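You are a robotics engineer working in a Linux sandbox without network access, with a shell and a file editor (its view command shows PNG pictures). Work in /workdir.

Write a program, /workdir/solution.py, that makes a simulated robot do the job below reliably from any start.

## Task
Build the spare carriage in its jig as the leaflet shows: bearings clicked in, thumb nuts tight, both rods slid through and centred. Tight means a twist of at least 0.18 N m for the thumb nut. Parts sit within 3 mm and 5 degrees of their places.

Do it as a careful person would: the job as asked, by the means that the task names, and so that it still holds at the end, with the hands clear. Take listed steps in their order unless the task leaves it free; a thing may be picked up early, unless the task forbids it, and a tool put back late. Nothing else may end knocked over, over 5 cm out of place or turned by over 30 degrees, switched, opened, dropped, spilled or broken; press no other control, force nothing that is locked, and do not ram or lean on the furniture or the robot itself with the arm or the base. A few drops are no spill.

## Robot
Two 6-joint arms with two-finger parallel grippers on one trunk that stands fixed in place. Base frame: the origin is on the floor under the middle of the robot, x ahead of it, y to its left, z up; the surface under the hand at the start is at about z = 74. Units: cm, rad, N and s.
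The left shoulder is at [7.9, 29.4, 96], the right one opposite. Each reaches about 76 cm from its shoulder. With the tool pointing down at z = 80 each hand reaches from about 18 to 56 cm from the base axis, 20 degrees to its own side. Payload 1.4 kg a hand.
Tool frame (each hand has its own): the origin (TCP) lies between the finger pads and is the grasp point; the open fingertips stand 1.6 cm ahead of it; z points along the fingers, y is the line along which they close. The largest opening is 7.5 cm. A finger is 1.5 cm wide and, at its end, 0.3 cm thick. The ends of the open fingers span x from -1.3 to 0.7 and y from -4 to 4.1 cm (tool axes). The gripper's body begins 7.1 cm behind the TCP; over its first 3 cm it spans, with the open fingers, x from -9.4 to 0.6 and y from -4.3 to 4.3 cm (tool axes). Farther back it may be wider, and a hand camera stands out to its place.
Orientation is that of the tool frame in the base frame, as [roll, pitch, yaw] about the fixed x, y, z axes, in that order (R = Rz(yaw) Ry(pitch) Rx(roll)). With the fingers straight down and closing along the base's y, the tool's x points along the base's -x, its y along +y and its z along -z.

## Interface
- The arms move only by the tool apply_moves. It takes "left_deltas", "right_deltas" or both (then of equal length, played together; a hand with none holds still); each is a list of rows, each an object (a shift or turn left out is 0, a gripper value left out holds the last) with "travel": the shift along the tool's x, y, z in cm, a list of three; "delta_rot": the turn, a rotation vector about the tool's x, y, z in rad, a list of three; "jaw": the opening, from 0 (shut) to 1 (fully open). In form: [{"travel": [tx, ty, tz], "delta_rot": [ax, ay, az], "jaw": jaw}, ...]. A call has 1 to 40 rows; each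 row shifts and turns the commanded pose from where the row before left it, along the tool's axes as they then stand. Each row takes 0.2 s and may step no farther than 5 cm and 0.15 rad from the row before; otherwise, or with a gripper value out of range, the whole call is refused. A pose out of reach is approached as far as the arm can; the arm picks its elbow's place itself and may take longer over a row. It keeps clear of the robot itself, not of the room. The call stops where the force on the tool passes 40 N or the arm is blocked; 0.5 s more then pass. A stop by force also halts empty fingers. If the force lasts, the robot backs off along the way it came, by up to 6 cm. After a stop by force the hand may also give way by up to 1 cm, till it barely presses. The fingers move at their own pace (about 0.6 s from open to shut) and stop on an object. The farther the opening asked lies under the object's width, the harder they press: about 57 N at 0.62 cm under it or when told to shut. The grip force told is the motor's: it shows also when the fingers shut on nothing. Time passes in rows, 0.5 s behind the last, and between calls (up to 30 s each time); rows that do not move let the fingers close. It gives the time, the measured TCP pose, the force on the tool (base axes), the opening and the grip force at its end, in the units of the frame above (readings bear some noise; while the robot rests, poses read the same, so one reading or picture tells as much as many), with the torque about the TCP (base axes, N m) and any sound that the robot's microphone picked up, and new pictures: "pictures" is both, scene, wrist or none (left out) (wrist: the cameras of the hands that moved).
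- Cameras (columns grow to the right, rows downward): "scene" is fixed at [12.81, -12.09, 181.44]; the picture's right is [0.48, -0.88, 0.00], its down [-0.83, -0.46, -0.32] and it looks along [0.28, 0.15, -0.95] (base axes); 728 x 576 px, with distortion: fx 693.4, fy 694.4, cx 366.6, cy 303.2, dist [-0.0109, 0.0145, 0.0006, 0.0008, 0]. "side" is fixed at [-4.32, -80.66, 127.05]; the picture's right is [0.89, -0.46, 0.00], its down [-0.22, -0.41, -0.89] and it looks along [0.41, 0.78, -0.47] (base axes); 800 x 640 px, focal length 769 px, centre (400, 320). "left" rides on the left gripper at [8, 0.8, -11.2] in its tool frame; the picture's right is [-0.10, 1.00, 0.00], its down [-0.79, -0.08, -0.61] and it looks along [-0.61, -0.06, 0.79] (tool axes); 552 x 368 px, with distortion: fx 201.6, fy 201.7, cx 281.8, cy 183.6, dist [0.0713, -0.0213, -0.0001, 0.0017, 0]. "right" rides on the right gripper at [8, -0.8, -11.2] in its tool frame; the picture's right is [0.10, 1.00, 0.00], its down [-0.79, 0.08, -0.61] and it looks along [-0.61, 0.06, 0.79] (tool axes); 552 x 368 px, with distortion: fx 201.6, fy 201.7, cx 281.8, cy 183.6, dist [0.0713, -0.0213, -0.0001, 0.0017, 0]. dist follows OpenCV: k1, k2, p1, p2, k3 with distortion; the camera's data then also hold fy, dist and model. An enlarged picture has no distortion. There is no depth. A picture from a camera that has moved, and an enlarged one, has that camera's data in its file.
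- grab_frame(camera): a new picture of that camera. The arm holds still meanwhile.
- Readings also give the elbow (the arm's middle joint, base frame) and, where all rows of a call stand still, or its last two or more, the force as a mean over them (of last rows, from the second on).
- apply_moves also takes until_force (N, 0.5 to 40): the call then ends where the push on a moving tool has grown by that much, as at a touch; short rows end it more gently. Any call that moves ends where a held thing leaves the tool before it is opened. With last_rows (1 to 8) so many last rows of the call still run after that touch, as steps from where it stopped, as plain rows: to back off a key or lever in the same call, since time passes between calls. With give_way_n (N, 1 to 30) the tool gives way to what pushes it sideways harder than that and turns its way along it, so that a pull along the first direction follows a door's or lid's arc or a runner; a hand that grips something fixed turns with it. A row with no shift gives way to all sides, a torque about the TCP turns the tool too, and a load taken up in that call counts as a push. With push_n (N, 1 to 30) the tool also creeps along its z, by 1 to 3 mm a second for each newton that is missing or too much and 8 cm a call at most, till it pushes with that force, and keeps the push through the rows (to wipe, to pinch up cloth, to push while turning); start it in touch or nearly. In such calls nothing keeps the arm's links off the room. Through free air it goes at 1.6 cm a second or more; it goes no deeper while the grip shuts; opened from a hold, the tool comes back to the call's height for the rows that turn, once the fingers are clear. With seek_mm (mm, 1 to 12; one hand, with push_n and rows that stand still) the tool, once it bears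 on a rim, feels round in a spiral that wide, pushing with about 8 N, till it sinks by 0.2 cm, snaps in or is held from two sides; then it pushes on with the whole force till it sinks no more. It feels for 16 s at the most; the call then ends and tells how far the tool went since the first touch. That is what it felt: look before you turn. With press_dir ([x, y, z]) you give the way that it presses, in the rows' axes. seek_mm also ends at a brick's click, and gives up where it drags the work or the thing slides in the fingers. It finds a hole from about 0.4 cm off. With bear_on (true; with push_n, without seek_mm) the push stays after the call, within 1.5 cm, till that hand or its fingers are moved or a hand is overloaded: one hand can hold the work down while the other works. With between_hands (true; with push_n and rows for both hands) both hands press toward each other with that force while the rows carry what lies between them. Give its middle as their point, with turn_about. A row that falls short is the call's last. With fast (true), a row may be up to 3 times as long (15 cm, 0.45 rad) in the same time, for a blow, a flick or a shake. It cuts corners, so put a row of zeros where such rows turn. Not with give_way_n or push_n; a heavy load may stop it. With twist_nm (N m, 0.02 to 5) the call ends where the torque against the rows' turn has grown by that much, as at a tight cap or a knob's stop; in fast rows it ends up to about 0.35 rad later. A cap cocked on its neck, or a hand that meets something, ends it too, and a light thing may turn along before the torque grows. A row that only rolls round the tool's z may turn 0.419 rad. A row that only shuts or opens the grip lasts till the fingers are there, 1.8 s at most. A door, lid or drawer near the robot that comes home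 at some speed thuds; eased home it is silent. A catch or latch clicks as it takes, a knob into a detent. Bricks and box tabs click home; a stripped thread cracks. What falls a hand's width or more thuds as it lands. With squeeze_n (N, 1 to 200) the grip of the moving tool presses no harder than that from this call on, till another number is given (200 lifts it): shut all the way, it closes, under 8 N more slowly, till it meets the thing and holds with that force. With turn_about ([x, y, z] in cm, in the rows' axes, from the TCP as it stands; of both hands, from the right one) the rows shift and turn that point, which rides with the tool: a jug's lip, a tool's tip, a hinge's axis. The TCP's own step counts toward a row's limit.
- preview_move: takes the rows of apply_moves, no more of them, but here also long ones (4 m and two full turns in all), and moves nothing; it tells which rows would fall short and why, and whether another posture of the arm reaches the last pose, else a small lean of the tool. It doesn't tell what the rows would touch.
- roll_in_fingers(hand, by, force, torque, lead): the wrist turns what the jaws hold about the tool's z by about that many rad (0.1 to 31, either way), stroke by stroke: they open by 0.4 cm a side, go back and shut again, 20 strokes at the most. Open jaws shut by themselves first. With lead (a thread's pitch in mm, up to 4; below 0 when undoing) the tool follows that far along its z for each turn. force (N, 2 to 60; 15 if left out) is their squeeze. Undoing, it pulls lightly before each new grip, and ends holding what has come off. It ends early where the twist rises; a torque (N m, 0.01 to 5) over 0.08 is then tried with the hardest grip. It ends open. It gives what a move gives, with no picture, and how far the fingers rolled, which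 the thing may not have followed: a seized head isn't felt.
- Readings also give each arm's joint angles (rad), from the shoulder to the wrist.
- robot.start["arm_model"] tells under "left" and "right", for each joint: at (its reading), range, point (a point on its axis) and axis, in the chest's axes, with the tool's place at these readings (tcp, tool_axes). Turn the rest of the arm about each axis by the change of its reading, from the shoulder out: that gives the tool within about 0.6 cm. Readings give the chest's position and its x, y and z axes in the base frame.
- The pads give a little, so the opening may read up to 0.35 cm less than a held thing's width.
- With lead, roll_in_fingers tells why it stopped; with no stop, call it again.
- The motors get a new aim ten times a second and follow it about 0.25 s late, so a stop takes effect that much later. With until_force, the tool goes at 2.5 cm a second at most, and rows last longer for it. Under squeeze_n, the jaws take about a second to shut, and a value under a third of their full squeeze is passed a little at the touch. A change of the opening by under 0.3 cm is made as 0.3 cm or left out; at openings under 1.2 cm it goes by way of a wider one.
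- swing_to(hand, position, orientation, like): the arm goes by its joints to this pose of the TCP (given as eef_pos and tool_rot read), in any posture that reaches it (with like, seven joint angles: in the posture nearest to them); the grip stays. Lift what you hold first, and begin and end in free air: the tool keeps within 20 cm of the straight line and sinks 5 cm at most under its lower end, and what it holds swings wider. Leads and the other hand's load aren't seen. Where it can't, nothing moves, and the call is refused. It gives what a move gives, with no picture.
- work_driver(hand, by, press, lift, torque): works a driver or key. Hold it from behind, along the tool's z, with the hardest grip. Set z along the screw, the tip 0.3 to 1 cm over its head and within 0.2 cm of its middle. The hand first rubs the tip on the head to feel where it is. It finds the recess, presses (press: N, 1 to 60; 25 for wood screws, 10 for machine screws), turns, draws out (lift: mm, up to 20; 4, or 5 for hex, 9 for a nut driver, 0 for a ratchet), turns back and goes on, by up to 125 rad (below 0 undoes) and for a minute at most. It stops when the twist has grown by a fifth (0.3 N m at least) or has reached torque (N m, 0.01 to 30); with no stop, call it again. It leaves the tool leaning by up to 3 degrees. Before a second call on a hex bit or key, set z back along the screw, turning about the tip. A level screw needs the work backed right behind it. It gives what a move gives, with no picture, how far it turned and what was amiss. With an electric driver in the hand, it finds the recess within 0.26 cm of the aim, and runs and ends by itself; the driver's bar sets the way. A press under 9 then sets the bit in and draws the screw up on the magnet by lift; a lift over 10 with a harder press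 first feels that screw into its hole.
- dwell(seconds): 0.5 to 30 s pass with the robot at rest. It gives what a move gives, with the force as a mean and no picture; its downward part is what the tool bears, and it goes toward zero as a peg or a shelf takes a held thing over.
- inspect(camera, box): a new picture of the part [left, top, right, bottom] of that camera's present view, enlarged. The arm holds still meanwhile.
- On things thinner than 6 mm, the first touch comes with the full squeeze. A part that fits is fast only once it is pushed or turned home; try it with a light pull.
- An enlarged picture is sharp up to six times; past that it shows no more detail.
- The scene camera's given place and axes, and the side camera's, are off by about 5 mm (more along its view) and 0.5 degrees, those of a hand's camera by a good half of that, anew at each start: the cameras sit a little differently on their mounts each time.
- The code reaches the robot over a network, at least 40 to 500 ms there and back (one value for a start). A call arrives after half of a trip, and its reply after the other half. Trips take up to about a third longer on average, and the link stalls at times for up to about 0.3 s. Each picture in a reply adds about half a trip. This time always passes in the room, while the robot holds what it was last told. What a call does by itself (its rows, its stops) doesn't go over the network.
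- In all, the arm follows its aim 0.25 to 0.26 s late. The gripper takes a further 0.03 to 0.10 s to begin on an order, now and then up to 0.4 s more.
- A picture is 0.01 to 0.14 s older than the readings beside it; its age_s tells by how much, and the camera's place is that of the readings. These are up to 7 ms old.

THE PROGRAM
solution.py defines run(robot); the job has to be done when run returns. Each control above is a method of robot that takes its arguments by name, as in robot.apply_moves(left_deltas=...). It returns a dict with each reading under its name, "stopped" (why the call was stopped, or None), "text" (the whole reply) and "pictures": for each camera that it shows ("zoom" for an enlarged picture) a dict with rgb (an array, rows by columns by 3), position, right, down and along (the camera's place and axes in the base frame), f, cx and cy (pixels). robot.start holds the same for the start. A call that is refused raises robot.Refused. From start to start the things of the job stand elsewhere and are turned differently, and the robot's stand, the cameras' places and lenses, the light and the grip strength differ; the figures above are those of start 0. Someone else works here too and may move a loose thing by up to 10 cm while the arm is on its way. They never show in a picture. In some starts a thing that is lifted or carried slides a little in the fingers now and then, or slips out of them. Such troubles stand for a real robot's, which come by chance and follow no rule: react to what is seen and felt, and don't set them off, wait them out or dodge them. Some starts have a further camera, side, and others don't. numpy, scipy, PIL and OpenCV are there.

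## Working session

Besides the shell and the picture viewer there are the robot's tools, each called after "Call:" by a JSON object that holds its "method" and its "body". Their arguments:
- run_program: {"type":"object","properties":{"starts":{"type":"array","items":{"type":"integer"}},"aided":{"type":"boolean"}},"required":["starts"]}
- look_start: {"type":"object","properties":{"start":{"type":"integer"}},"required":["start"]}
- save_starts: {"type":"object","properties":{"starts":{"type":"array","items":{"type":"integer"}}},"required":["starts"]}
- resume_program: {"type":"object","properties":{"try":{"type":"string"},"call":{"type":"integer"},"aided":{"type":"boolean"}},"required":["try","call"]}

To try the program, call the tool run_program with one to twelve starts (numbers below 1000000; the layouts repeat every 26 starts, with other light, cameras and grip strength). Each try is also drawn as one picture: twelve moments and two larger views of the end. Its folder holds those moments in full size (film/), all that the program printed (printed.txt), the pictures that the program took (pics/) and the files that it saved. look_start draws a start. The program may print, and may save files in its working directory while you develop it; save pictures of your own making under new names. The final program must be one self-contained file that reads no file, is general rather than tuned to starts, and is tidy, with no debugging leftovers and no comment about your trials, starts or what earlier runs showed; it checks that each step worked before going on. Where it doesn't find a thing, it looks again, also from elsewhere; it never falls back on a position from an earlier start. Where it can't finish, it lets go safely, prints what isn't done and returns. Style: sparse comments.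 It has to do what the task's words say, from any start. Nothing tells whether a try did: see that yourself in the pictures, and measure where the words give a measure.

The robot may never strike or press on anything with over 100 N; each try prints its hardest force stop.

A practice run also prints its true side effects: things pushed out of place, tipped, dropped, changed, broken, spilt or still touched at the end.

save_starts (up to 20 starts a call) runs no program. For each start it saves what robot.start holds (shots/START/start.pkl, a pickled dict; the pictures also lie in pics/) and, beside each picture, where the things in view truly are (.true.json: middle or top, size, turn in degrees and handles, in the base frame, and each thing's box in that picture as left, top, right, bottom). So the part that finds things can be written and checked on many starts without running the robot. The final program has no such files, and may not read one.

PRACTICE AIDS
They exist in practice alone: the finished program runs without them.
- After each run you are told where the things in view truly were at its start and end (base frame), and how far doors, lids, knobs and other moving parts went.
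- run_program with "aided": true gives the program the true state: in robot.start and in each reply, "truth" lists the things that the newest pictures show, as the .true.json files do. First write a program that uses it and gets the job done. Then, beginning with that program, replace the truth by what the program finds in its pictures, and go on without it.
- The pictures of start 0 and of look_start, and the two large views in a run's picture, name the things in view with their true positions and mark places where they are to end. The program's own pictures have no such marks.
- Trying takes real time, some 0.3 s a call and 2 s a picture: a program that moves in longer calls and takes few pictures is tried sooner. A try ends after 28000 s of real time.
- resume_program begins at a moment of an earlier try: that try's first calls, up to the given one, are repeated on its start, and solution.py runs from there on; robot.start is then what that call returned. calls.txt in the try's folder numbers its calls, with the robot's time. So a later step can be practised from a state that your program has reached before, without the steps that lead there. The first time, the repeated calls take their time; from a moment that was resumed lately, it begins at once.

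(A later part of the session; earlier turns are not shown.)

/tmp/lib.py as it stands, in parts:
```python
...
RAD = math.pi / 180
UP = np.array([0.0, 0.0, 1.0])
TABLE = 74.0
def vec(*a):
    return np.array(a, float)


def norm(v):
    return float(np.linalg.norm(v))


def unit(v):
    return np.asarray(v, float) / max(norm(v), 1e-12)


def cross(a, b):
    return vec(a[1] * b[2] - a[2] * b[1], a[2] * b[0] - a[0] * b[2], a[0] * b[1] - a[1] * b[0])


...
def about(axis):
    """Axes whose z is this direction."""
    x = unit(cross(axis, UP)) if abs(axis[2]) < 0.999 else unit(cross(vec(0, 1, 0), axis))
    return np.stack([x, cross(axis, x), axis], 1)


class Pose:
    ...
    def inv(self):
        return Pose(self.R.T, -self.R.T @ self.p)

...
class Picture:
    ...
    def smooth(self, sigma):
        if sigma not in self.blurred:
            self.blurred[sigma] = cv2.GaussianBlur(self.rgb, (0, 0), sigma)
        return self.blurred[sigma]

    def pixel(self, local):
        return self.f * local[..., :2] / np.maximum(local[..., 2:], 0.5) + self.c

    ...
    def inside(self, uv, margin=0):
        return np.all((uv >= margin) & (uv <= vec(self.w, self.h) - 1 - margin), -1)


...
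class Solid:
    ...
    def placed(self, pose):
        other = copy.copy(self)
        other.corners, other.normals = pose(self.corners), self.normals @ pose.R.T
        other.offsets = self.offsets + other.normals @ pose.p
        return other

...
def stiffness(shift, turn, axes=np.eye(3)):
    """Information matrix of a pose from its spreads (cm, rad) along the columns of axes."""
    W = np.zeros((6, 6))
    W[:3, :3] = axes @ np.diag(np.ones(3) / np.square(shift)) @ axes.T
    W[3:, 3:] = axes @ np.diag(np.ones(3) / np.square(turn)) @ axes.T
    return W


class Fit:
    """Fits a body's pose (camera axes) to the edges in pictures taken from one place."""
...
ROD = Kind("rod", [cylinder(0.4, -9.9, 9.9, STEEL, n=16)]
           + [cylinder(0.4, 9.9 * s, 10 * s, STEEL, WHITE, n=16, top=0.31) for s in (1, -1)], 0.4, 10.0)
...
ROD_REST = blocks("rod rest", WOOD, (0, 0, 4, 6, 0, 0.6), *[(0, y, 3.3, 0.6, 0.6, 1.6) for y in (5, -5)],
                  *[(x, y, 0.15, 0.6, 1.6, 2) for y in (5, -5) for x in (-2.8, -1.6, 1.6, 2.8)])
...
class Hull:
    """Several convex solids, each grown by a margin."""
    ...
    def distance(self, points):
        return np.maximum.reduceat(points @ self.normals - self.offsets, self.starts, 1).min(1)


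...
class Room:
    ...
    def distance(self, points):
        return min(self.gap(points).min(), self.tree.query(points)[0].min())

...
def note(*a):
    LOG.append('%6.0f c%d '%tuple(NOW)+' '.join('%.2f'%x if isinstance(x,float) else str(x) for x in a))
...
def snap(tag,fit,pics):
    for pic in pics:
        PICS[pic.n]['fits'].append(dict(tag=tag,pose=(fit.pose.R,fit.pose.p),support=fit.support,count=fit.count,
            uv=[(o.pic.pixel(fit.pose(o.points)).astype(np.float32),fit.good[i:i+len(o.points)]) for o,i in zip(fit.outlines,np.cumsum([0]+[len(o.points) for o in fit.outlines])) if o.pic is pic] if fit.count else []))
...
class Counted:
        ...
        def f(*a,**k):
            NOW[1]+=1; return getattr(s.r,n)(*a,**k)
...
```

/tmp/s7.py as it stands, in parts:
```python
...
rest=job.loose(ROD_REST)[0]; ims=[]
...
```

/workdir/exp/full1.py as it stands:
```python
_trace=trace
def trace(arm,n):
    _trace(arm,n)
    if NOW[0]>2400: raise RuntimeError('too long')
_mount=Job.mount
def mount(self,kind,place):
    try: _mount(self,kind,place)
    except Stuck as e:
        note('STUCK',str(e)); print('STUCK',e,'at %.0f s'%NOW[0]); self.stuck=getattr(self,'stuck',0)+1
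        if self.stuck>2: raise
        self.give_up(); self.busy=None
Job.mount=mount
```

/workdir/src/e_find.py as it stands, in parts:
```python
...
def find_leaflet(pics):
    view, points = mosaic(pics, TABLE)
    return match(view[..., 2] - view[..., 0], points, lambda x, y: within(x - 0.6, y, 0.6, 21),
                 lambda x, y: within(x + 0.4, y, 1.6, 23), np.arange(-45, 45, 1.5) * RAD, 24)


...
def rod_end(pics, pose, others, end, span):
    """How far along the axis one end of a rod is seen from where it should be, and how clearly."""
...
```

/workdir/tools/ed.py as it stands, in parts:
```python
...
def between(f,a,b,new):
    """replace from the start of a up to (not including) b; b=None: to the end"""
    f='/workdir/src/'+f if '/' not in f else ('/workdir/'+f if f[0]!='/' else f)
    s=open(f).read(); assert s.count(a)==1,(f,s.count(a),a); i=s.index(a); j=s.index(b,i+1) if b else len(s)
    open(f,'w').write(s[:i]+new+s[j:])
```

```bash
cd /workdir && cat src/f_plan.py && cat src/c_models.py
```

```text
# ---------------------------------------------------------------- planning

TILTS = np.r_[-30:45:5, 44, 47, 50, 52] * RAD
CLEAR = 0.1


class Hull:
    """Several convex solids, each grown by a margin."""

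    def __init__(self, solids, margins):
        self.normals = np.vstack([s.normals for s in solids]).T
        self.offsets = np.concatenate([s.offsets + m for s, m in zip(solids, margins)])
        self.starts = np.cumsum([0] + [len(s.offsets) for s in solids[:-1]])

    def distance(self, points):
        return np.maximum.reduceat(points @ self.normals - self.offsets, self.starts, 1).min(1)


class Hand:
    """The gripper with its wrist and camera, for keeping clear of things."""

    def __init__(self, sign, width):
        across = lambda side, y0, y1: Solid(*[[(x, y, z) for x, z in side] for y in (y0, y1)], DARK)
        solids = finger_solids(width)[:4] + [
            across([(0.6, -4.5), (-6.5, -4.5), (-9.5, -5), (-9.5, -6), (0.6, -6)], -width / 2 - 2.4, width / 2 + 2.4),
            prism(oblong(-4.45, 0, 5.05, max(4.3, width / 2 + 2.8)), -8.7, -6, DARK),
            cylinder(2.9, -19, -8.7, DARK, n=8, x=-4.4),
            prism(oblong(-7.5, 0, 6, 3.3), -20, -14, DARK),
            prism(oblong(3, 0.4 * sign, 5, 0.9), -12.9, -11.7, DARK),
            across([(8.9, -11), (10.2, -12.3), (8.6, -13.9), (7, -12.3)], 0.8 * sign - 1.2, 0.8 * sign + 1.2)]
        margins = [0, 0.1, 0, 0.1, 0.3, 0.4, 0.8, 1.0, 0.4, 0.35]
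        self.hull = Hull(solids, margins)
        self.corners = np.vstack([s.corners for s in solids])
        self.margins = np.repeat(margins, [len(s.corners) for s in solids])


hand_of = functools.lru_cache(None)(Hand)


class Room:
    """What the hand has to keep clear of."""

    def __init__(self, things):
        self.points = np.vstack([t.pose(t.kind.points) for t in things])
        slabs = [s.placed(t.pose) for t in things for s in t.kind.slabs]
        self.slabs = Hull(slabs, [0.0] * len(slabs))
        self.tree = spatial.cKDTree(self.points)

    def distance(self, points):
        return min(self.gap(points).min(), self.tree.query(points)[0].min())

    def gap(self, points):
        return np.minimum(points[:, 2] - TABLE, self.slabs.distance(points))

    def clearance(self, arm, tool, width):
        hand = hand_of(arm.sign, round(width, 1))
        least = np.min(self.gap(tool(hand.corners)) - hand.margins)
        if least > 0:
            local = (self.points - tool.p) @ tool.R
            near = (np.abs(local[:, 1]) < 8) & (np.abs(local[:, 0] + 1.5) < 14) & (np.abs(local[:, 2] + 9) < 13)
            least = min(least, hand.hull.distance(local[near]).min(initial=9))
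        return least

    def ease(self, arm, tool, widths, clear=CLEAR, lift=4.0, margin=SPARE):
        """How well the arm can take up this pose from above; None if it can't."""
        q, spare = arm.solve(tool)
        if spare < margin or arm.solve(tool.moved(lift * UP))[1] < margin - 0.07:
            return None
        least = 9
        for pose, width in [(tool, w) for w in widths] + [(tool.moved(1.2 * UP), widths[0])]:
            least = min(least, self.clearance(arm, pose, width))
            if least < clear:
                return None
        return (min(least, 0.6) / 0.6 + 0.8 * math.sqrt(min(spare, 2.5) / 2.5) - 0.4 * ramp(q[2], 1.1, 0.65)
                - 0.3 * math.acos(min(1, -tool.R[2, 2])) - 0.1 * abs(q[5]))


class Grip:
    """A way to take a thing: the tool's pose, the thing's pose in the tool, and its width."""

    def __init__(self, tool, hold, width, cost=0.0):
        self.tool, self.hold, self.width, self.cost = tool, hold, width, cost
        self.key = tuple(np.round(np.r_[hold.R[:, 2] * 12, hold.p * 4]).astype(int))


def pinch(R, centre, depth):
    """The tool's pose with its fingers' lowest corner this far below a point between them."""
    anchor = vec(0.5 * np.clip(-R[2, 0] / 0.64, -1, 1), 0, 1.49)
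    lowest = min(R[2] @ vec(x, 0, 1.49) for x in (FRONT, -0.65))
    return Pose(R, vec(*(centre - R @ anchor)[:2], centre[2] - depth - lowest))


def small_grips(part):
    kind, centre, axis = part.kind, part.pose.p, part.pose.R[:, 2]
    upright = abs(axis[2]) > 0.995
    if upright:
        axis = np.sign(axis[2]) * UP
    if kind is not NUT and axis[2] < 0:
        axis = -axis
    below = min(kind.extent(axis), 1.0) - (0.2 if kind is NUT and axis[2] < 0 else 0.3)
    for yaw in (0 if upright else math.atan2(axis[1], axis[0])) + np.arange(36) * 10 * RAD:
        for tilt in TILTS:
            R = tool_axes(yaw, tilt)
            local = R.T @ axis
            skew = math.asin(min(1, abs(local[1])))
            if skew < (12 if abs(axis[2]) > 0.5 else 31) * RAD:
                tool, width, local = pinch(R, centre, below), 2 * kind.radius, unit(local * (1, 0, 1))
            elif skew > 78 * RAD and kind is BEARING:
                tool, width, local, skew = pinch(R, centre, 0.25), 2 * kind.half, vec(0, 1, 0), math.pi / 2 - skew
            else:
                continue
            if kind is not NUT and local[2] > 0:
                local = -local
            grip = Grip(tool, Pose(about(local), tool.inv()(centre)), width, 1.5 * skew)
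            grip.span = width * math.cos(skew) + 2 * (kind.half + kind.radius - width / 2) * math.sin(skew)
            yield grip


def cover_grips(cover):
    for yaw, tilt, roll in itertools.product((90, -90), range(0, 55, 5), (0, 6, -6, 11, -11)):
        R = cover.pose.R @ rot(roll * RAD * vec(0, 1, 0)) @ tool_axes(yaw * RAD, tilt * RAD)
        for y in (0, -1.8, 1.8, -5.2, 5.2):
            depth = min(0.65 + 2.5 * abs(roll) * RAD, cover.pose.p[2] - TABLE - 0.12 - 2.9 * abs(roll) * RAD)
            if depth > 0.1:
                tool = pinch(R, cover.pose([0, y, 0]), depth)
                grip = Grip(tool, tool.inv() @ cover.pose, 5.0, 0.05 * abs(y) + 0.04 * abs(roll))
                grip.span, grip.key = 5.0, (yaw, tilt, roll, y)
                yield grip


def rod_grips(rod, tilts=(25, 30, 35), lengths=(12.0, 13.5)):
    """Grips that point along the rod, with so much of it standing out ahead."""
    for sign, tilt, lean, ahead in itertools.product((1, -1), tilts, range(-48, 49, 8), lengths):
        axis = sign * rod.pose.R[:, 2]
        R = rot(lean * RAD * axis) @ tool_axes(math.atan2(axis[1], axis[0]), tilt * RAD)
        depth = min(0.9, rod.pose.p[2] - TABLE - 0.12)
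        tool = pinch(R, rod.pose.p + (10 - ahead) * axis, depth)
        tool = tool.moved(R[:, 1] * tool.inv()(rod.pose.p)[1])
        cost = 0.03 * (35 - tilt) + 0.004 * abs(lean) + 0.1 * (ahead - 12)
        grip = Grip(tool, Pose(about(R.T @ axis), tool.inv()(rod.pose.p)), 0.8, cost)
        grip.span, grip.key = 0.8, (tilt, ahead)
        yield grip


def nut_grip(centre, heading, tilt):
    return pinch(tool_axes(heading, tilt), centre, 0.2)


def grips(thing):
    return {COVER: cover_grips, ROD: rod_grips}.get(thing.kind, small_grips)(thing)


def seatings(kind, place):
    """The poses in which a thing fills its place."""
    if kind is COVER:
        return [place, place @ Pose(rot(math.pi * UP))]
    flips = (0,) if kind is NUT else (0, math.pi)
    return [place @ Pose(rot([flip, 0, 0]) @ rot(spin * UP)) for flip in flips for spin in np.arange(0, 360, 6) * RAD]


def best(choices):
    """Of (merit, ...) tuples, the best one that has a merit."""
    return max((c for c in choices if c[0] is not None), key=lambda c: c[0], default=None)


# ---------------------------------------------------------------- the things

# Carriage axes: origin in the middle of the base plate's top, the rods along y.
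DECK = TABLE + 2.3
ALONG = about(vec(0, 1, 0))
CORNERS = [(1, 1), (1, -1), (-1, 1), (-1, -1)]
CLIPS = [vec(4.2 * sx, 3.6 * sy, 1.05) for sx, sy in CORNERS]
PINS = [vec(1.3 * sx, 1.7 * sy, 1.9) for sx, sy in CORNERS]
STUDS = [vec(0, 4.8 * sy, 3.6) for sy in (1, -1)]


def disc(radius, z, material, x=0.0, y=0.0):
    return cylinder(radius, z - 0.002, z + 0.002, ANY, material, n=24, x=x, y=y)


def jig_solids():
    label = prism(oblong(-7.36, 0, 0.01, 3.7), -1.95, -0.85, SKIP)
    stand = [prism(oblong(0, 0, 7.35, 7.9), -2.3, -0.5, WOOD), label]
    plate = [prism(oblong(0, 0, 5.6, 6.2, 0.4), -0.5, 0, DARK, GOLD)]
    for (sx, sy), (x, y, _), (px, py, top) in zip(CORNERS, CLIPS, PINS):
        stand += [prism(oblong(6.12 * sx, 1.4 * sy, 0.47, 0.59), -0.5, -0.07, DARK),
                  prism(oblong(2.4 * sx, 6.71 * sy, 0.99, 0.46), -0.5, -0.07, DARK)]
        plate += [prism(oblong(x, y, 1.1, 1.55), 0, 0.3, DARK),
                  cylinder(0.45, 0, 0.3, STEEL, n=12, x=px, y=py),
                  cylinder(0.25, 0.3, top - 0.18, STEEL, n=12, x=px, y=py),
                  cylinder(0.25, top - 0.18, top, STEEL, n=12, x=px, y=py, top=0.16)]
        for s in (1, -1):
            plate += [prism(oblong(x + 0.96 * s, y, 0.13, 0.5), 0.3, 1.23, DARK),
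                      prism(oblong(x, y + 1.4 * s, 0.6, 0.14), 0.3, 0.55, DARK)]
    for x, y, top in STUDS:
        plate += [cylinder(0.3, 0, top - 0.14, STEEL, n=12, y=y),
                  cylinder(0.3, top - 0.14, top, STEEL, n=12, y=y, top=0.21)]
    return stand, plate


STAND, PLATE = jig_solids()
JIG = STAND + PLATE


class Kind:
    """A shape; a round part has its axis along z."""

    def __init__(self, name, solids, radius=0.0, half=0.0, zoom=6.0):
        self.name, self.solids, self.radius, self.half, self.zoom = name, solids, radius, half, zoom
        points = []
        for s in solids:
            step = max(0.22, np.ptp(s.corners, axis=0).max() / 45)
            points += [np.linspace(a, b, 2 + int(norm(b - a) / step)) for a, b in s.corners[s.edges[:, :2]]]
        points = np.vstack(points)
        self.points = points[np.unique(np.round(points / 0.17), axis=0, return_index=True)[1]]
        self.slabs = [s for s in solids if np.sort(np.ptp(s.corners, axis=0))[1] > 2]

    def extent(self, axis):
        """How far the part reaches below its middle."""
        return self.half * abs(axis[2]) + self.radius * math.hypot(axis[0], axis[1])


class Thing:
    def __init__(self, kind, pose, merit=0.0):
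        self.kind, self.pose, self.merit = kind, pose, merit
        self.mounted = False


def blocks(name, material, *boxes):
    return Kind(name, [prism(oblong(*box[:4]), *box[4:], material) for box in boxes])


BEARING = Kind("bearing", [cylinder(0.75, -1.15, 1.15, STEEL)] + [
    solid for s in (1, -1) for solid in (cylinder(0.75, 1.15 * s, 1.195 * s, STEEL, top=0.7), disc(0.63, 1.2 * s, DARK))], 0.75, 1.2)
IDLER = Kind("idler", [cylinder(0.9, 0.55, 0.7, BLUE, creased=True), cylinder(0.62, -0.55, 0.55, BLUE),
                       cylinder(0.9, -0.7, -0.55, BLUE, creased=True)], 0.9, 0.7)
SPACER = Kind("spacer", [cylinder(0.7, -0.98, 0.98, WHITE, creased=True)], 0.7, 1.0)
NUT = Kind("nut", [cylinder(1.272, -0.21, 0.61, BRASS), cylinder(0.67, -0.65, -0.21, BRASS),
                   disc(0.327, 0.65, ANY), disc(0.327, -0.65, ANY)], 1.3, 0.65, zoom=3.3)
ROD = Kind("rod", [cylinder(0.4, -9.9, 9.9, STEEL, n=16)]
           + [cylinder(0.4, 9.9 * s, 10 * s, STEEL, WHITE, n=16, top=0.31) for s in (1, -1)], 0.4, 10.0)
COVER = Kind("cover", [prism(oblong(0, 0, 2.5, 6.2, 0.5), -0.25, 0.25, DARK, GOLD)]
             + [disc(0.33, 0.25, DARK, y=y) for y in (4.8, -4.8)])
SMALL = BEARING, IDLER, SPACER, NUT
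COUNTS = {BEARING: 4, IDLER: 4, SPACER: 2, COVER: 1, NUT: 2, ROD: 2}
CARRIAGE, HOLDER = Kind("carriage", PLATE), Kind("jig", STAND)
BOARD = Kind("parts board", [prism(oblong(0, 0, 7, 10), 0, 0.8, WOOD)] + [
    solid for y in (-7.2, -2.4, 2.4, 7.2) for peg, ridge in ((4.7, -3.5), (0.1, -5.3))
    for solid in (cylinder(0.2, 0.8, 1.4, STEEL, n=8, x=peg, y=y), prism(oblong(ridge, y, 0.15, 0.6), 0.8, 1.15, WOOD))])
ROD_REST = blocks("rod rest", WOOD, (0, 0, 4, 6, 0, 0.6), *[(0, y, 3.3, 0.6, 0.6, 1.6) for y in (5, -5)],
                  *[(x, y, 0.15, 0.6, 1.6, 2) for y in (5, -5) for x in (-2.8, -1.6, 1.6, 2.8)])
COVER_REST = blocks("cover rest", WOOD, (0, 0, 2.2, 4.5, 0, 0.5), *[(0, y, 2.9, 0.55, 0, 1.4) for y in (3.7, -3.7)])
RESTS = {COVER: 1.65, ROD: 2.0}      # heights at which these lie on their rests
PLATFORM = blocks("robot's platform", DARK, (0, 0, 16.3, 43.7, 0, 10.8))
LEAFLET = Kind("leaflet", [Solid(*[[(0, y, 0), (17, y, 25.5), (19, y, 0)] for y in (-21.3, 21.3)], WHITE)])

# Gripper in tool axes. A finger's sections: z, x of its back, y of its inner and its outer face.
OPENING, FRONT, TIP = 7.5, 0.6, vec(0, 0, 1.2)
SECTIONS = [(1.49, -0.65, -0.02, 0.24), (-1.14, -2.81, 0.03, 0.71), (-4.5, -6.44, 0.45, 2.11)]


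def finger_solids(width):
    solids = []
    for s in (1, -1):
        rings = [np.array([(x, s * (width / 2 + y), z) for x, y in
                           ((FRONT, inner), (FRONT, outer), (back, outer), (back, inner))])
                 for z, back, inner, outer in SECTIONS]
        solids += [Solid(a, b, DARK) for a, b in zip(rings, rings[1:])]
    return solids + [prism(oblong(-4.4, 0, 5.1, max(4.3, width / 2 + 2.8)), -8.7, -4.5, SKIP)]
```

```bash
cd /workdir && cat src/d_arm.py && sed -n 1,30p src/a_geom.py && grep -n "DBG" src/a_geom.py src/b_vision.py
```

```text
# ---------------------------------------------------------------- one arm

GAINS = vec(80, 80, 80, 10, 10, 10)                       # N m per rad
DRAG = vec(0.005, 0.028, 0.018, 0.023, 0.017, 0.014)      # how far friction holds a joint back
SLACK = vec(3.0, 2.2, 0.4, 0.9, 3.3, 2.1) / 1000          # play between a motor and its link
GRAIN = vec(0.6, 0.8, 1.0, 1.2, 1.5, 3.0) / 1000          # smaller steps are not made
JITTER = 0.08                                             # cm by which each command comes out differently
# What the motors' readings miss (joint offsets, sag under weight, the stand's place): mean and spread.
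USUAL = np.r_[np.zeros(6), -0.008, -0.003, -0.016, 0, np.zeros(3)]
UNKNOWN = np.r_[0.03, 0.025, 0.025, 0.04, 0.04, 0.05, 0.005, 0.005, 0.006, 0.006, 2.0, 2.0, 0.7]
JOINTS = np.arange(6)
SPARE = 0.55                                              # cm of reach; a straighter elbow misreads forces


class Setback(Exception):
    """A step went wrong and has to be tried anew."""


class Stuck(Exception):
    """The job can't be carried on."""


def twist(a, b):
    """The shift and turn that take pose a to pose b."""
    return np.r_[b.p - a.p, rotvec(b.R @ a.R.T)]


class Arm:
    """Commands joint angles through the tool's rows, ahead of the joints by their friction."""

    def __init__(self, robot, side):
        self.robot, self.side, self.sign = robot, side, 1 if side == "left" else -1
        points = robot.start["arm_model"][side]["point"]
        self.kin = Kinematics(side, vec(*points[0][:2], points[1][2]) + np.round(robot.start["chest position"], 1))
        self.q, self.play = np.delete(robot.start[side + "_joint angles"], 2), np.zeros(6)
        self.heard = ""
        self.read(robot.start)
        self.lens = robot.start["pictures"][side]
        first = Picture(self.lens)
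        self.mount = self.eye = self.reading.inv() @ first.pose
        self.looks, self.tint = 1, table_tint(first)
        self.errors, self.spread, self.trim = USUAL, np.diag(UNKNOWN ** 2), Pose()
        self.drag = np.array([DRAG, 0 * DRAG, -DRAG])
        self.jaw, self.held, self.hold, self.gripped = OPENING, None, Pose(), 0.0
        self.resume()

    def read(self, reply):
        self.reading = Pose(Rotation.from_euler("xyz", reply[self.side + "_tool_rot"]).as_matrix(),
                            reply[self.side + "_eef_pos"])
        self.follow(self.sharpen(np.delete(reply[self.side + "_joint angles"], 2), self.reading, 0.035, 0.0018))
        self.width, self.stopped = reply[self.side + "_grip_width"], reply["stopped"]
        self.reply = reply
        self.heard += reply.get("heard") or ""

    def sharpen(self, q, pose, shift, turn):
        J, W = self.kin.jacobian(q), stiffness(shift, turn)
        return q + np.linalg.solve(J.T @ W @ J + np.eye(6) / 0.002 ** 2, J.T @ W @ twist(self.kin.forward(q), pose))

    def follow(self, q):
        self.q, self.play = q, np.clip(self.play + q - self.q, -SLACK, SLACK)

    def links(self):
        return self.q - self.play

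    def resume(self):
        """Commands the arm to where it stands; the errors of the calls since then add up."""
        self.aim, here = self.q.copy(), self.kin.forward(self.q)
        with contextlib.suppress(self.robot.Refused):
            self.read(self.robot.swing_to(hand=self.side, position=here.p.tolist(),
                                          orientation=Rotation.from_matrix(here.R).as_euler("xyz").tolist()))
        self.way, self.load, self.calls = np.zeros(6, int), np.zeros(6), 0

    def bend(self, q, errors):
        pose, points, axes = self.kin.chain(q)
        masses = np.array([points[2], points[3], pose([-4.4, 0, -12])])
        levers = [(masses[min(j - 1, 2):] - points[j]).sum(0) for j in range(1, 5)]
        weight = [a[0] * r[1] - a[1] * r[0] for a, r in zip(axes[1:5], levers)]
        return errors[:6] + np.r_[0, errors[6:10] * weight / vec(60, 40, 12, 5), 0]

    def model(self, q, errors):
        return self.kin.forward(q + self.bend(q, errors)).moved(errors[10:])

    def pose(self, q=None):
        return self.trim @ self.model(self.links() if q is None else q, self.errors)

    def solve(self, pose):
        """Link angles at which the tool has this pose, and the room left to the arm's limits."""
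        bent, reach = self.kin.inverse((self.trim.inv() @ pose).moved(-self.errors[10:]))
        if reach < 0:
            return bent, reach
        q = bent - self.bend(bent, self.errors)
        straight = (UPPER + FORE) * (1 - math.cos(max(0.0, q[2] - ELBOW_SET) / 2))
        return q, min(reach, straight, 10 * float(np.min(np.minimum(q - LIMITS[:, 0], LIMITS[:, 1] - q))) - 0.3)

    def reachable(self, pose, margin=SPARE):
        """The pose, drawn toward the shoulder as far as the arm needs."""
        for _ in range(40):
            q, spare = self.solve(pose)
            if spare > margin or q[2] > 0.7:
                break
            pose = pose.moved(min(0.5, margin - spare + 0.05) * unit((self.kin.base - pose.p) * (1, 1, 0)))
        return pose

    def rehold(self, pose):
        """Notes how the held thing lies in the fingers; a round one keeps its spin."""
        round_one = Pose(rot(swing(self.hold.R[:, 2], pose.R[:, 2])) @ self.hold.R, pose.p)
        self.hold = pose if self.held.kind is COVER else round_one

    def holds(self):
        return self.width > self.gripped - 0.45

    def split(self, a, b):
        """The way between two sets of joint angles, in steps that a row may take."""
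        shift, turn = self.kin.forward(a).gap(self.kin.forward(b))
        if shift < 4.8 and turn < 0.145 and np.abs(b - a).max() < 0.3:
            return [b]
        return self.split(a, (a + b) / 2) + self.split((a + b) / 2, b)

    def send(self, aims, **options):
        """Runs through these commanded joint angles, a row for each."""
        aims = np.clip(aims, LIMITS[:, 0] + vec(0, 0, ELBOW_SET, 0, 0, 0) + 0.005, LIMITS[:, 1] - 0.005)
        steps = [q for a, b in zip([self.aim, *aims], aims) for q in self.split(a, b)]
        for first in range(0, len(steps), 40):
            poses = [self.kin.forward(q) for q in [self.aim] + steps[first:first + 40]]
            rows = [{"travel": d.p.tolist(), "delta_rot": rotvec(d.R).tolist(), "jaw": self.jaw / OPENING}
                    for d in (a.inv() @ b for a, b in zip(poses, poses[1:]))]
            self.read(self.robot.apply_moves(**{self.side + "_deltas": rows}, **options))
            self.aim, stopped, self.calls = steps[first + len(rows) - 1], self.stopped, self.calls + 1
            trace(self, len(rows))  #DBG
            if stopped:
                self.resume()
            if self.held and not self.holds():
                raise Setback("the " + self.held.kind.name + " slipped out")
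            if stopped:
                raise Setback(stopped)

    def glide(self, goals, force=None, free=True, rest=1, push=False, **options):
        """Moves the links through these angles, ending with this force (N) on what the tool touches."""
        free = free and force is None and not self.load.any()
        if free and len(goals) > 3 and self.calls > 18:
            self.resume()
        at, fresh = self.links(), np.zeros(6, bool)
        aim = self.q + (self.drag[0] + self.drag[2]) / 2
        before, load = self.load, np.zeros(6)
        if force is not None:
            load = self.kin.jacobian(goals[-1])[:3].T @ force / 100 / GAINS
        aims, start = [], self.q
        for i, goal in enumerate(goals):
            moves = np.abs(goal - at) > GRAIN
            self.way = np.where(moves, np.sign(goal - at), self.way).astype(int)
            at, fresh = np.where(moves, goal, at), fresh | moves
            aim = np.where(moves, goal + self.way * SLACK + self.drag[1 - self.way, JOINTS], aim)
            if push:
                load = self.kin.jacobian(goal)[:3].T @ force / 100 / GAINS
            aims.append(aim + before + (load - before) * min(1, (i + 1) / (2 if push else len(goals))))
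            self.follow(np.where(moves & (np.abs(goal - goals[-1]) > 0.03), goal + self.way * SLACK, self.q))
        self.load = load
        self.send(aims + aims[-1:] * rest, **options)
        if free and fresh.any():
            self.feel(np.flatnonzero(fresh), np.abs(self.q - start) < GRAIN / 2)

    def feel(self, moved, stuck):
        """Learns, from how far the moved joints stayed behind, how much they have to be led."""
        way, usual = self.way[moved], DRAG[moved]
        surprise = (self.aim - self.q + 0.002 * self.way * stuck)[moved] - self.drag[1 - way, moved]
        if np.abs(surprise).max() > 0.06:
            note('SURPRISE', moved, np.round(surprise, 3).tolist(), self.q)  #DBG
            return self.resume()
        jitter, change = JITTER * np.linalg.pinv(self.kin.jacobian(self.aim))[moved, :3], np.diag((0.3 * usual) ** 2)
        drag = self.drag[1 - way, moved] + change @ np.linalg.solve(1.55 * change + jitter @ jitter.T, surprise)
        bound = np.minimum(usual + 0.002, 0.025)
        self.drag[1 - way, moved] = way * usual + np.clip(drag - way * usual, -bound, bound)

    def press(self, force, rows=4):
        """Presses with this force on what the tool touches, from the posture in which it stands."""
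        load = self.kin.jacobian(self.links())[:3].T @ force / 100 / GAINS
        before, aim = self.aim, self.q + load + DRAG * np.clip(load / DRAG, -1, 1)
        self.load = aim - self.q
        self.send([before + (aim - before) * min(1, (i + 1) / rows) for i in range(rows + 1)])

    def easiest(self, force):
        """A push that presses down with this force, leaning as far as it takes to spare the wrist."""
        J = self.kin.jacobian(self.links())[:3, 3:].T
        lean = np.r_[np.linalg.lstsq(J[:, :2], J[:, 2], rcond=None)[0], 0]
        pushes = [force * (unit(lean) * min(norm(lean), math.tan(skew * RAD)) - UP) for skew in range(12, 36)]
        return next((push for push in pushes if np.abs(J @ push).max() < 85), pushes[-1])

    def sweep(self, a, b, step=3.5):
        """Joint angles from a to b, easing off toward the end."""
        shift, angle = self.kin.forward(a).gap(self.kin.forward(b))
        n = math.ceil(1.4 * max(shift / step, angle / 0.11, np.abs(b - a).max() / 0.15)) + 1
        return [a + (b - a) * s * s * (3 - 2 * s) for s in np.arange(1, n + 1) / n]

    def line(self, a, b, step=1.0):
        """Joint angles along the straight way between two poses."""
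        shift, angle = a.gap(b)
        n = max(1, math.ceil(1.3 * max(shift / step, angle / (0.06 * step))))
        return [self.solve(a.toward(b, math.sin(s * math.pi / 2)))[0] for s in np.arange(1, n + 1) / n]

    def arc(self, start, angle, centre):
        """Joint angles that turn the tool from a pose about the upright through a point."""
        pace = np.r_[0.3, 0.7, np.ones(max(0, math.ceil(abs(angle) / 0.13) - 2)), 0.7, 0.3]
        return [self.solve(start.turned(angle * s * UP, centre))[0] for s in np.cumsum(pace) / pace.sum()]

    def move(self, pose, step=1.0, **options):
        self.glide(self.line(self.pose(), self.reachable(pose, 0.15), step), **options)

    def miss(self, pose, point):
        """What a point of the tool still lacks of its place at this pose."""
        return pose(point) - self.pose()(point)

    def settle(self, pose, point, near=0.035, tries=4):
        """Brings a point of the tool to its place, moving as few joints as will do."""
        for _ in range(tries):
            here, J = self.pose(), self.kin.jacobian(self.links())
            J[:3] += np.cross(J[3:].T, here.R @ point).T
            weight = 1 / vec(0.02, 0.02, 0.04, 0.006, 0.006, 0.006)
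            error = np.r_[self.miss(pose, point), rotvec(pose.R @ here.R.T)] * weight
            if norm(error[:3]) < near / 0.02 and norm(error[3:]) < 3:
                return
            J, choices = J * weight[:, None], []
            for used in itertools.product((False, True), repeat=6):
                step = np.linalg.lstsq(J * used, error, rcond=1e-6)[0]
                step *= (np.abs(step) > GRAIN) & (np.abs(step).max() < 0.12)
                noise = GRAIN * np.where(step * self.way < 0, 2.0, 0.6) * (step != 0)
                choices.append((norm(error - J @ step) ** 2 + norm(J * noise) ** 2, step))
            step = min(choices, key=lambda c: c[0])[1]
            if not step.any():
                return
            self.glide([self.links() + step])

    def open(self, width):
        self.held, self.jaw, self.load = None, min(width, OPENING), np.zeros(6)
        self.send([self.aim])

    def shut(self, force):
        self.jaw = 0.0
        self.send([self.aim] * 2, squeeze_n=force)

    def camera(self):
        return self.pose() @ self.eye

    def box(self, points, zoom):
        """The part of the camera's view that holds these points."""
        lens, local = self.lens, self.camera().inv()(points)
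        n = local[:, :2] / np.maximum(local[:, 2:], 1)
        r = np.minimum(np.sum(n * n, 1, keepdims=True), 2.5)
        uv = lens["f"] * n * (1 + lens["dist"][0] * r + lens["dist"][1] * r * r) + [lens["cx"], lens["cy"]]
        size = vec(*lens["rgb"].shape[1::-1])
        lo, hi = np.clip(uv.min(0), 0, size), np.clip(uv.max(0), 0, size)
        half = size / 2 * np.clip(((hi - lo) / size).max(), 1 / zoom, 1)
        middle = np.clip((lo + hi) / 2, half, size - half)
        return np.r_[middle - half, middle + half]

    def look(self, box):
        reply = self.robot.inspect(camera=self.side, box=np.round(box).astype(int).tolist())
        pic = Picture(reply["pictures"]["zoom"])
        self.heard += reply.get("heard") or ""
        self.looks += 1
        self.mount = self.mount.toward(self.reading.inv() @ pic.pose, 1 / max(self.looks, 12))
        self.follow(self.sharpen(self.q, pic.pose @ self.mount.inv(), 0.008, 0.0004))
        pic.pose, pic.links, pic.tint = self.camera(), self.links(), self.tint
        pic.hand = finger_solids(self.width), self.eye.inv()
        keep(self, pic)  #DBG
        return pic

    def look_at(self, points, zoom=6.0):
        return self.look(self.box(points, zoom))

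    def find_fingers(self):
        """Measures where the camera sits on the gripper."""
        solids, nominal = finger_solids(self.width), self.mount.inv()
        pic = self.look_at(self.pose()(np.vstack([s.corners for s in solids[:4]])))
        starts = [slide(pic, solids, nominal.moved(deeper * unit(nominal.p)), (), 35) for deeper in np.arange(-4, 5) * 0.45]
        fit = max((Fit([pic], solids, start, stiffness(0.3, 0.003), prior=nominal) for start in starts), key=lambda f: f.support)
        note('fingers', self.side, fit.support, fit.pose.p - nominal.p)  #DBG
        if fit.support > 0.7:
            self.eye = fit.pose.inv()
        return fit.support > 0.7

    def expect(self, place):
        """A fixed thing's pose before the camera, its change with the arm's errors, and its spread."""
        seen = lambda errors: (self.model(self.links(), errors) @ self.eye).inv() @ place
        pose = seen(self.errors)
        H = np.array([twist(pose, seen(self.errors + d)) for d in 1e-4 * np.eye(len(UNKNOWN))]).T / 1e-4
        return pose, H, H @ self.spread @ H.T

    def learn(self, place, fit):
        """Corrects the arm's model by a fitted view of a thing whose place is known."""
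        noise = np.linalg.inv(fit.information) + np.linalg.inv(stiffness(0.12, 0.003))
        before = self.errors
        for _ in range(2):
            pose, H, spread = self.expect(place)
            gain = self.spread @ H.T @ np.linalg.inv(spread + noise)
            self.errors = before + gain @ (twist(pose, fit.pose) + H @ (self.errors - before))
        self.spread = self.spread - gain @ H @ self.spread

    def anchor(self, place, seen):
        """Trims the model, for moves close by, so that a thing seen at this pose is at its place."""
        self.trim = place @ (self.camera() @ seen).inv() @ self.trim
import contextlib
import copy
import functools
import itertools
import math

import cv2
import numpy as np
from scipy import ndimage, spatial
from scipy.spatial.transform import Rotation

# ---------------------------------------------------------------- geometry

RAD = math.pi / 180
UP = np.array([0.0, 0.0, 1.0])
TABLE = 74.0


def vec(*a):
    return np.array(a, float)


def norm(v):
    return float(np.linalg.norm(v))


def unit(v):
    return np.asarray(v, float) / max(norm(v), 1e-12)
```

```bash
cd /workdir && python3 - <<'P'
import sys; sys.path.insert(0,'tools')
from ed import *
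between('src/e_find.py','def find_askew(pic, rest):','def find_leaflet(pics):','''def lowered(eye, rod, rest):
    """A rod's pose with its ends slid along their lines of sight, till it lies on its rest or on the table."""
    heights, hull = TABLE + np.arange(0.4, 4, 0.1), Hull([s.placed(rest) for s in ROD_REST.solids], [0.33] * len(ROD_REST.solids))
    ends = [eye + ray * ((heights - eye[2]) / ray[2])[:, None] for ray in (rod(end * UP) - eye for end in (10, -10))]
    for a, b in sorted(itertools.product(*ends), key=lambda e: e[0][2] + e[1][2] + 0.1 * abs(e[0][2] - e[1][2])):
        if hull.distance(np.linspace(a, b, 60)).min() > 0:
            return Pose(about(unit(a - b)), (a + b) / 2)
    return rod


def find_askew(pic, rest):
    """Searches a close picture for a rod that lies anyhow on or beside its rest; gives its pose, or None."""
    image, camera, choices = pic.smooth(1.5), pic.pose.inv(), []
    gx, gy = (cv2.Sobel(image, cv2.CV_32F, dx, 1 - dx, scale=0.25) for dx in (1, 0))
    asides, lengths = np.arange(-10, 10, 0.1), np.linspace(-9, 9, 24)
    for (height, slope), yaw in itertools.product(((2.1, 0), (1.6, 0.12), (1.6, -0.12), (0.4, 0)), np.arange(-45, 45, 0.7) * RAD):
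        axis = rest.R @ unit(vec(math.sin(yaw), math.cos(yaw), slope))
        centres = rest(np.c_[asides, 0 * asides, height + 0 * asides])
        line = camera((centres[:, None] + lengths[:, None] * axis).reshape(-1, 3))
        side = np.cross(line, camera.R @ axis)
        side *= 0.4 / np.linalg.norm(side, axis=1, keepdims=True)
        edges = pic.pixel(line + side), pic.pixel(line - side)
        normal = (edges[0] - edges[1]) / np.linalg.norm(edges[0] - edges[1], axis=1, keepdims=True)
        strengths = []
        for uv in edges:
            u, v = np.clip(np.round(uv), 0, np.array(image.shape[1::-1]) - 1).astype(int).T
            strength = np.linalg.norm(normal[:, :1] * gx[v, u] + normal[:, 1:] * gy[v, u], axis=1)
            strengths.append(np.minimum(strength, 12) * pic.inside(uv, 2))
        merits = np.minimum(*strengths).reshape(len(asides), -1).mean(1)
        choices.append((merits.max(), Pose(about(axis), centres[merits.argmax()])))
    firm, fits = stiffness(vec(0.3, 0.3, 0.03), vec(0.003, 0.003, 0.03), camera.R), []
    for _, pose in sorted(choices, key=lambda c: -c[0])[:6]:
        for span in (4.0, 2.0):
            pose = camera @ lowered(pic.pose.p, pose, rest)
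            pose = Fit([pic], ROD.solids, pose, firm, [pic.hand], (6, 4, 3)).pose
            shift, clearness = max((rod_end([pic], pose, [pic.hand], end, span) for end in (-1, 1)), key=lambda e: e[1])
            pose = pic.pose @ pose @ Pose(p=shift * (clearness > 3) * UP)
        fits.append(Fit([pic], ROD.solids, camera @ pose, firm, [pic.hand], (4, 2.5)))
    fit = max(fits, key=lambda f: f.support * min(1, f.count / 150))
    note('askew', np.array([f.support for f in fits]), fit.count, rest.inv()((pic.pose @ fit.pose).p), (rest.inv() @ pic.pose @ fit.pose).R[:, 2]); snap('askew', fit, [pic])  #DBG
    return pic.pose @ fit.pose if fit.support > 0.6 and fit.count > 100 else None


''')
P
grep -n "def between" -A8 tools/ed.py; grep -n "def find_leaflet" src/e_find.py; ./mk.sh exp/full1.py && time python3 /tmp/s7.py
```

```text
4:def between(f,a,b,new):
5-    """replace from the start of a up to (not including) b; b=None: to the end"""
6-    f='/workdir/src/'+f if '/' not in f else ('/workdir/'+f if f[0]!='/' else f)
7-    s=open(f).read(); assert s.count(a)==1,(f,s.count(a),a); i=s.index(a); j=s.index(b,i+1) if b else len(s)
8-    open(f,'w').write(s[:i]+new+s[j:])
176:def find_leaflet(pics):
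170 -0.06960319714033858      0 c0 askew [0.82 0.68 0.73 0.85 0.72 0.71] 208 [-2.22  0.3   1.99] [ 0.  1. -0.] 1.5
171 0.013187008023820113      0 c0 askew [0.69 0.69 0.69 0.7  0.69 0.75] 174 [-2.22  0.13  1.99] [ 0.  1. -0.] 1.6
174 -0.10090116110038139      0 c0 askew [0.75 0.72 0.73 0.74 0.72 0.71] 201 [-2.26  0.15  2.  ] [-0.01  1.    0.01] 1.6
176 -0.08046489759847475      0 c0 askew [0.77 0.69 0.73 0.76 0.7  0.75] 202 [-2.21  0.31  1.99] [-0.  1. -0.] 1.7
177 0.06128708179340947      0 c0 askew [0.8  0.8  0.79 0.79 0.81 0.8 ] 166 [-2.2   0.55  2.  ] [ 0.  1. -0.] 1.6
211 -0.019761943091921808      0 c0 askew [0.7  0.73 0.71 0.7  0.68 0.7 ] 204 [ 2.22 -0.68  1.99] [-0.  1. -0.] 1.4
212 -0.011208897118308414      0 c0 askew [0.74 0.68 0.74 0.74 0.68 0.75] 140 [ 2.22 -0.98  1.98] [ 0.  1. -0.] 1.6
214 0.07365223201277615      0 c0 askew [0.87 0.86 0.86 0.86 0.42 0.87] 203 [3.13 0.1  1.68] [ 0.22  0.97 -0.13] 1.4
216 0.008625873990496302      0 c0 askew [0.85 0.86 0.84 0.84 0.85 0.85] 210 [ 3.12 -0.54  1.66] [ 0.22  0.97 -0.13] 1.4
230 -0.040133133018272815      0 c0 askew [0.79 0.81 0.79 0.77 0.8  0.77] 213 [ 3.09 -0.61  1.68] [ 0.22  0.97 -0.13] 1.4
232 0.06489037330543113      0 c0 askew [0.89 0.91 0.9  0.91 0.52 0.87] 222 [ 3.07 -0.06  1.68] [ 0.22  0.97 -0.13] 1.3
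truth [ 3.08 -1.21  1.6 ]
real	0m17.607s
user	0m17.617s
sys	0m0.160s
```

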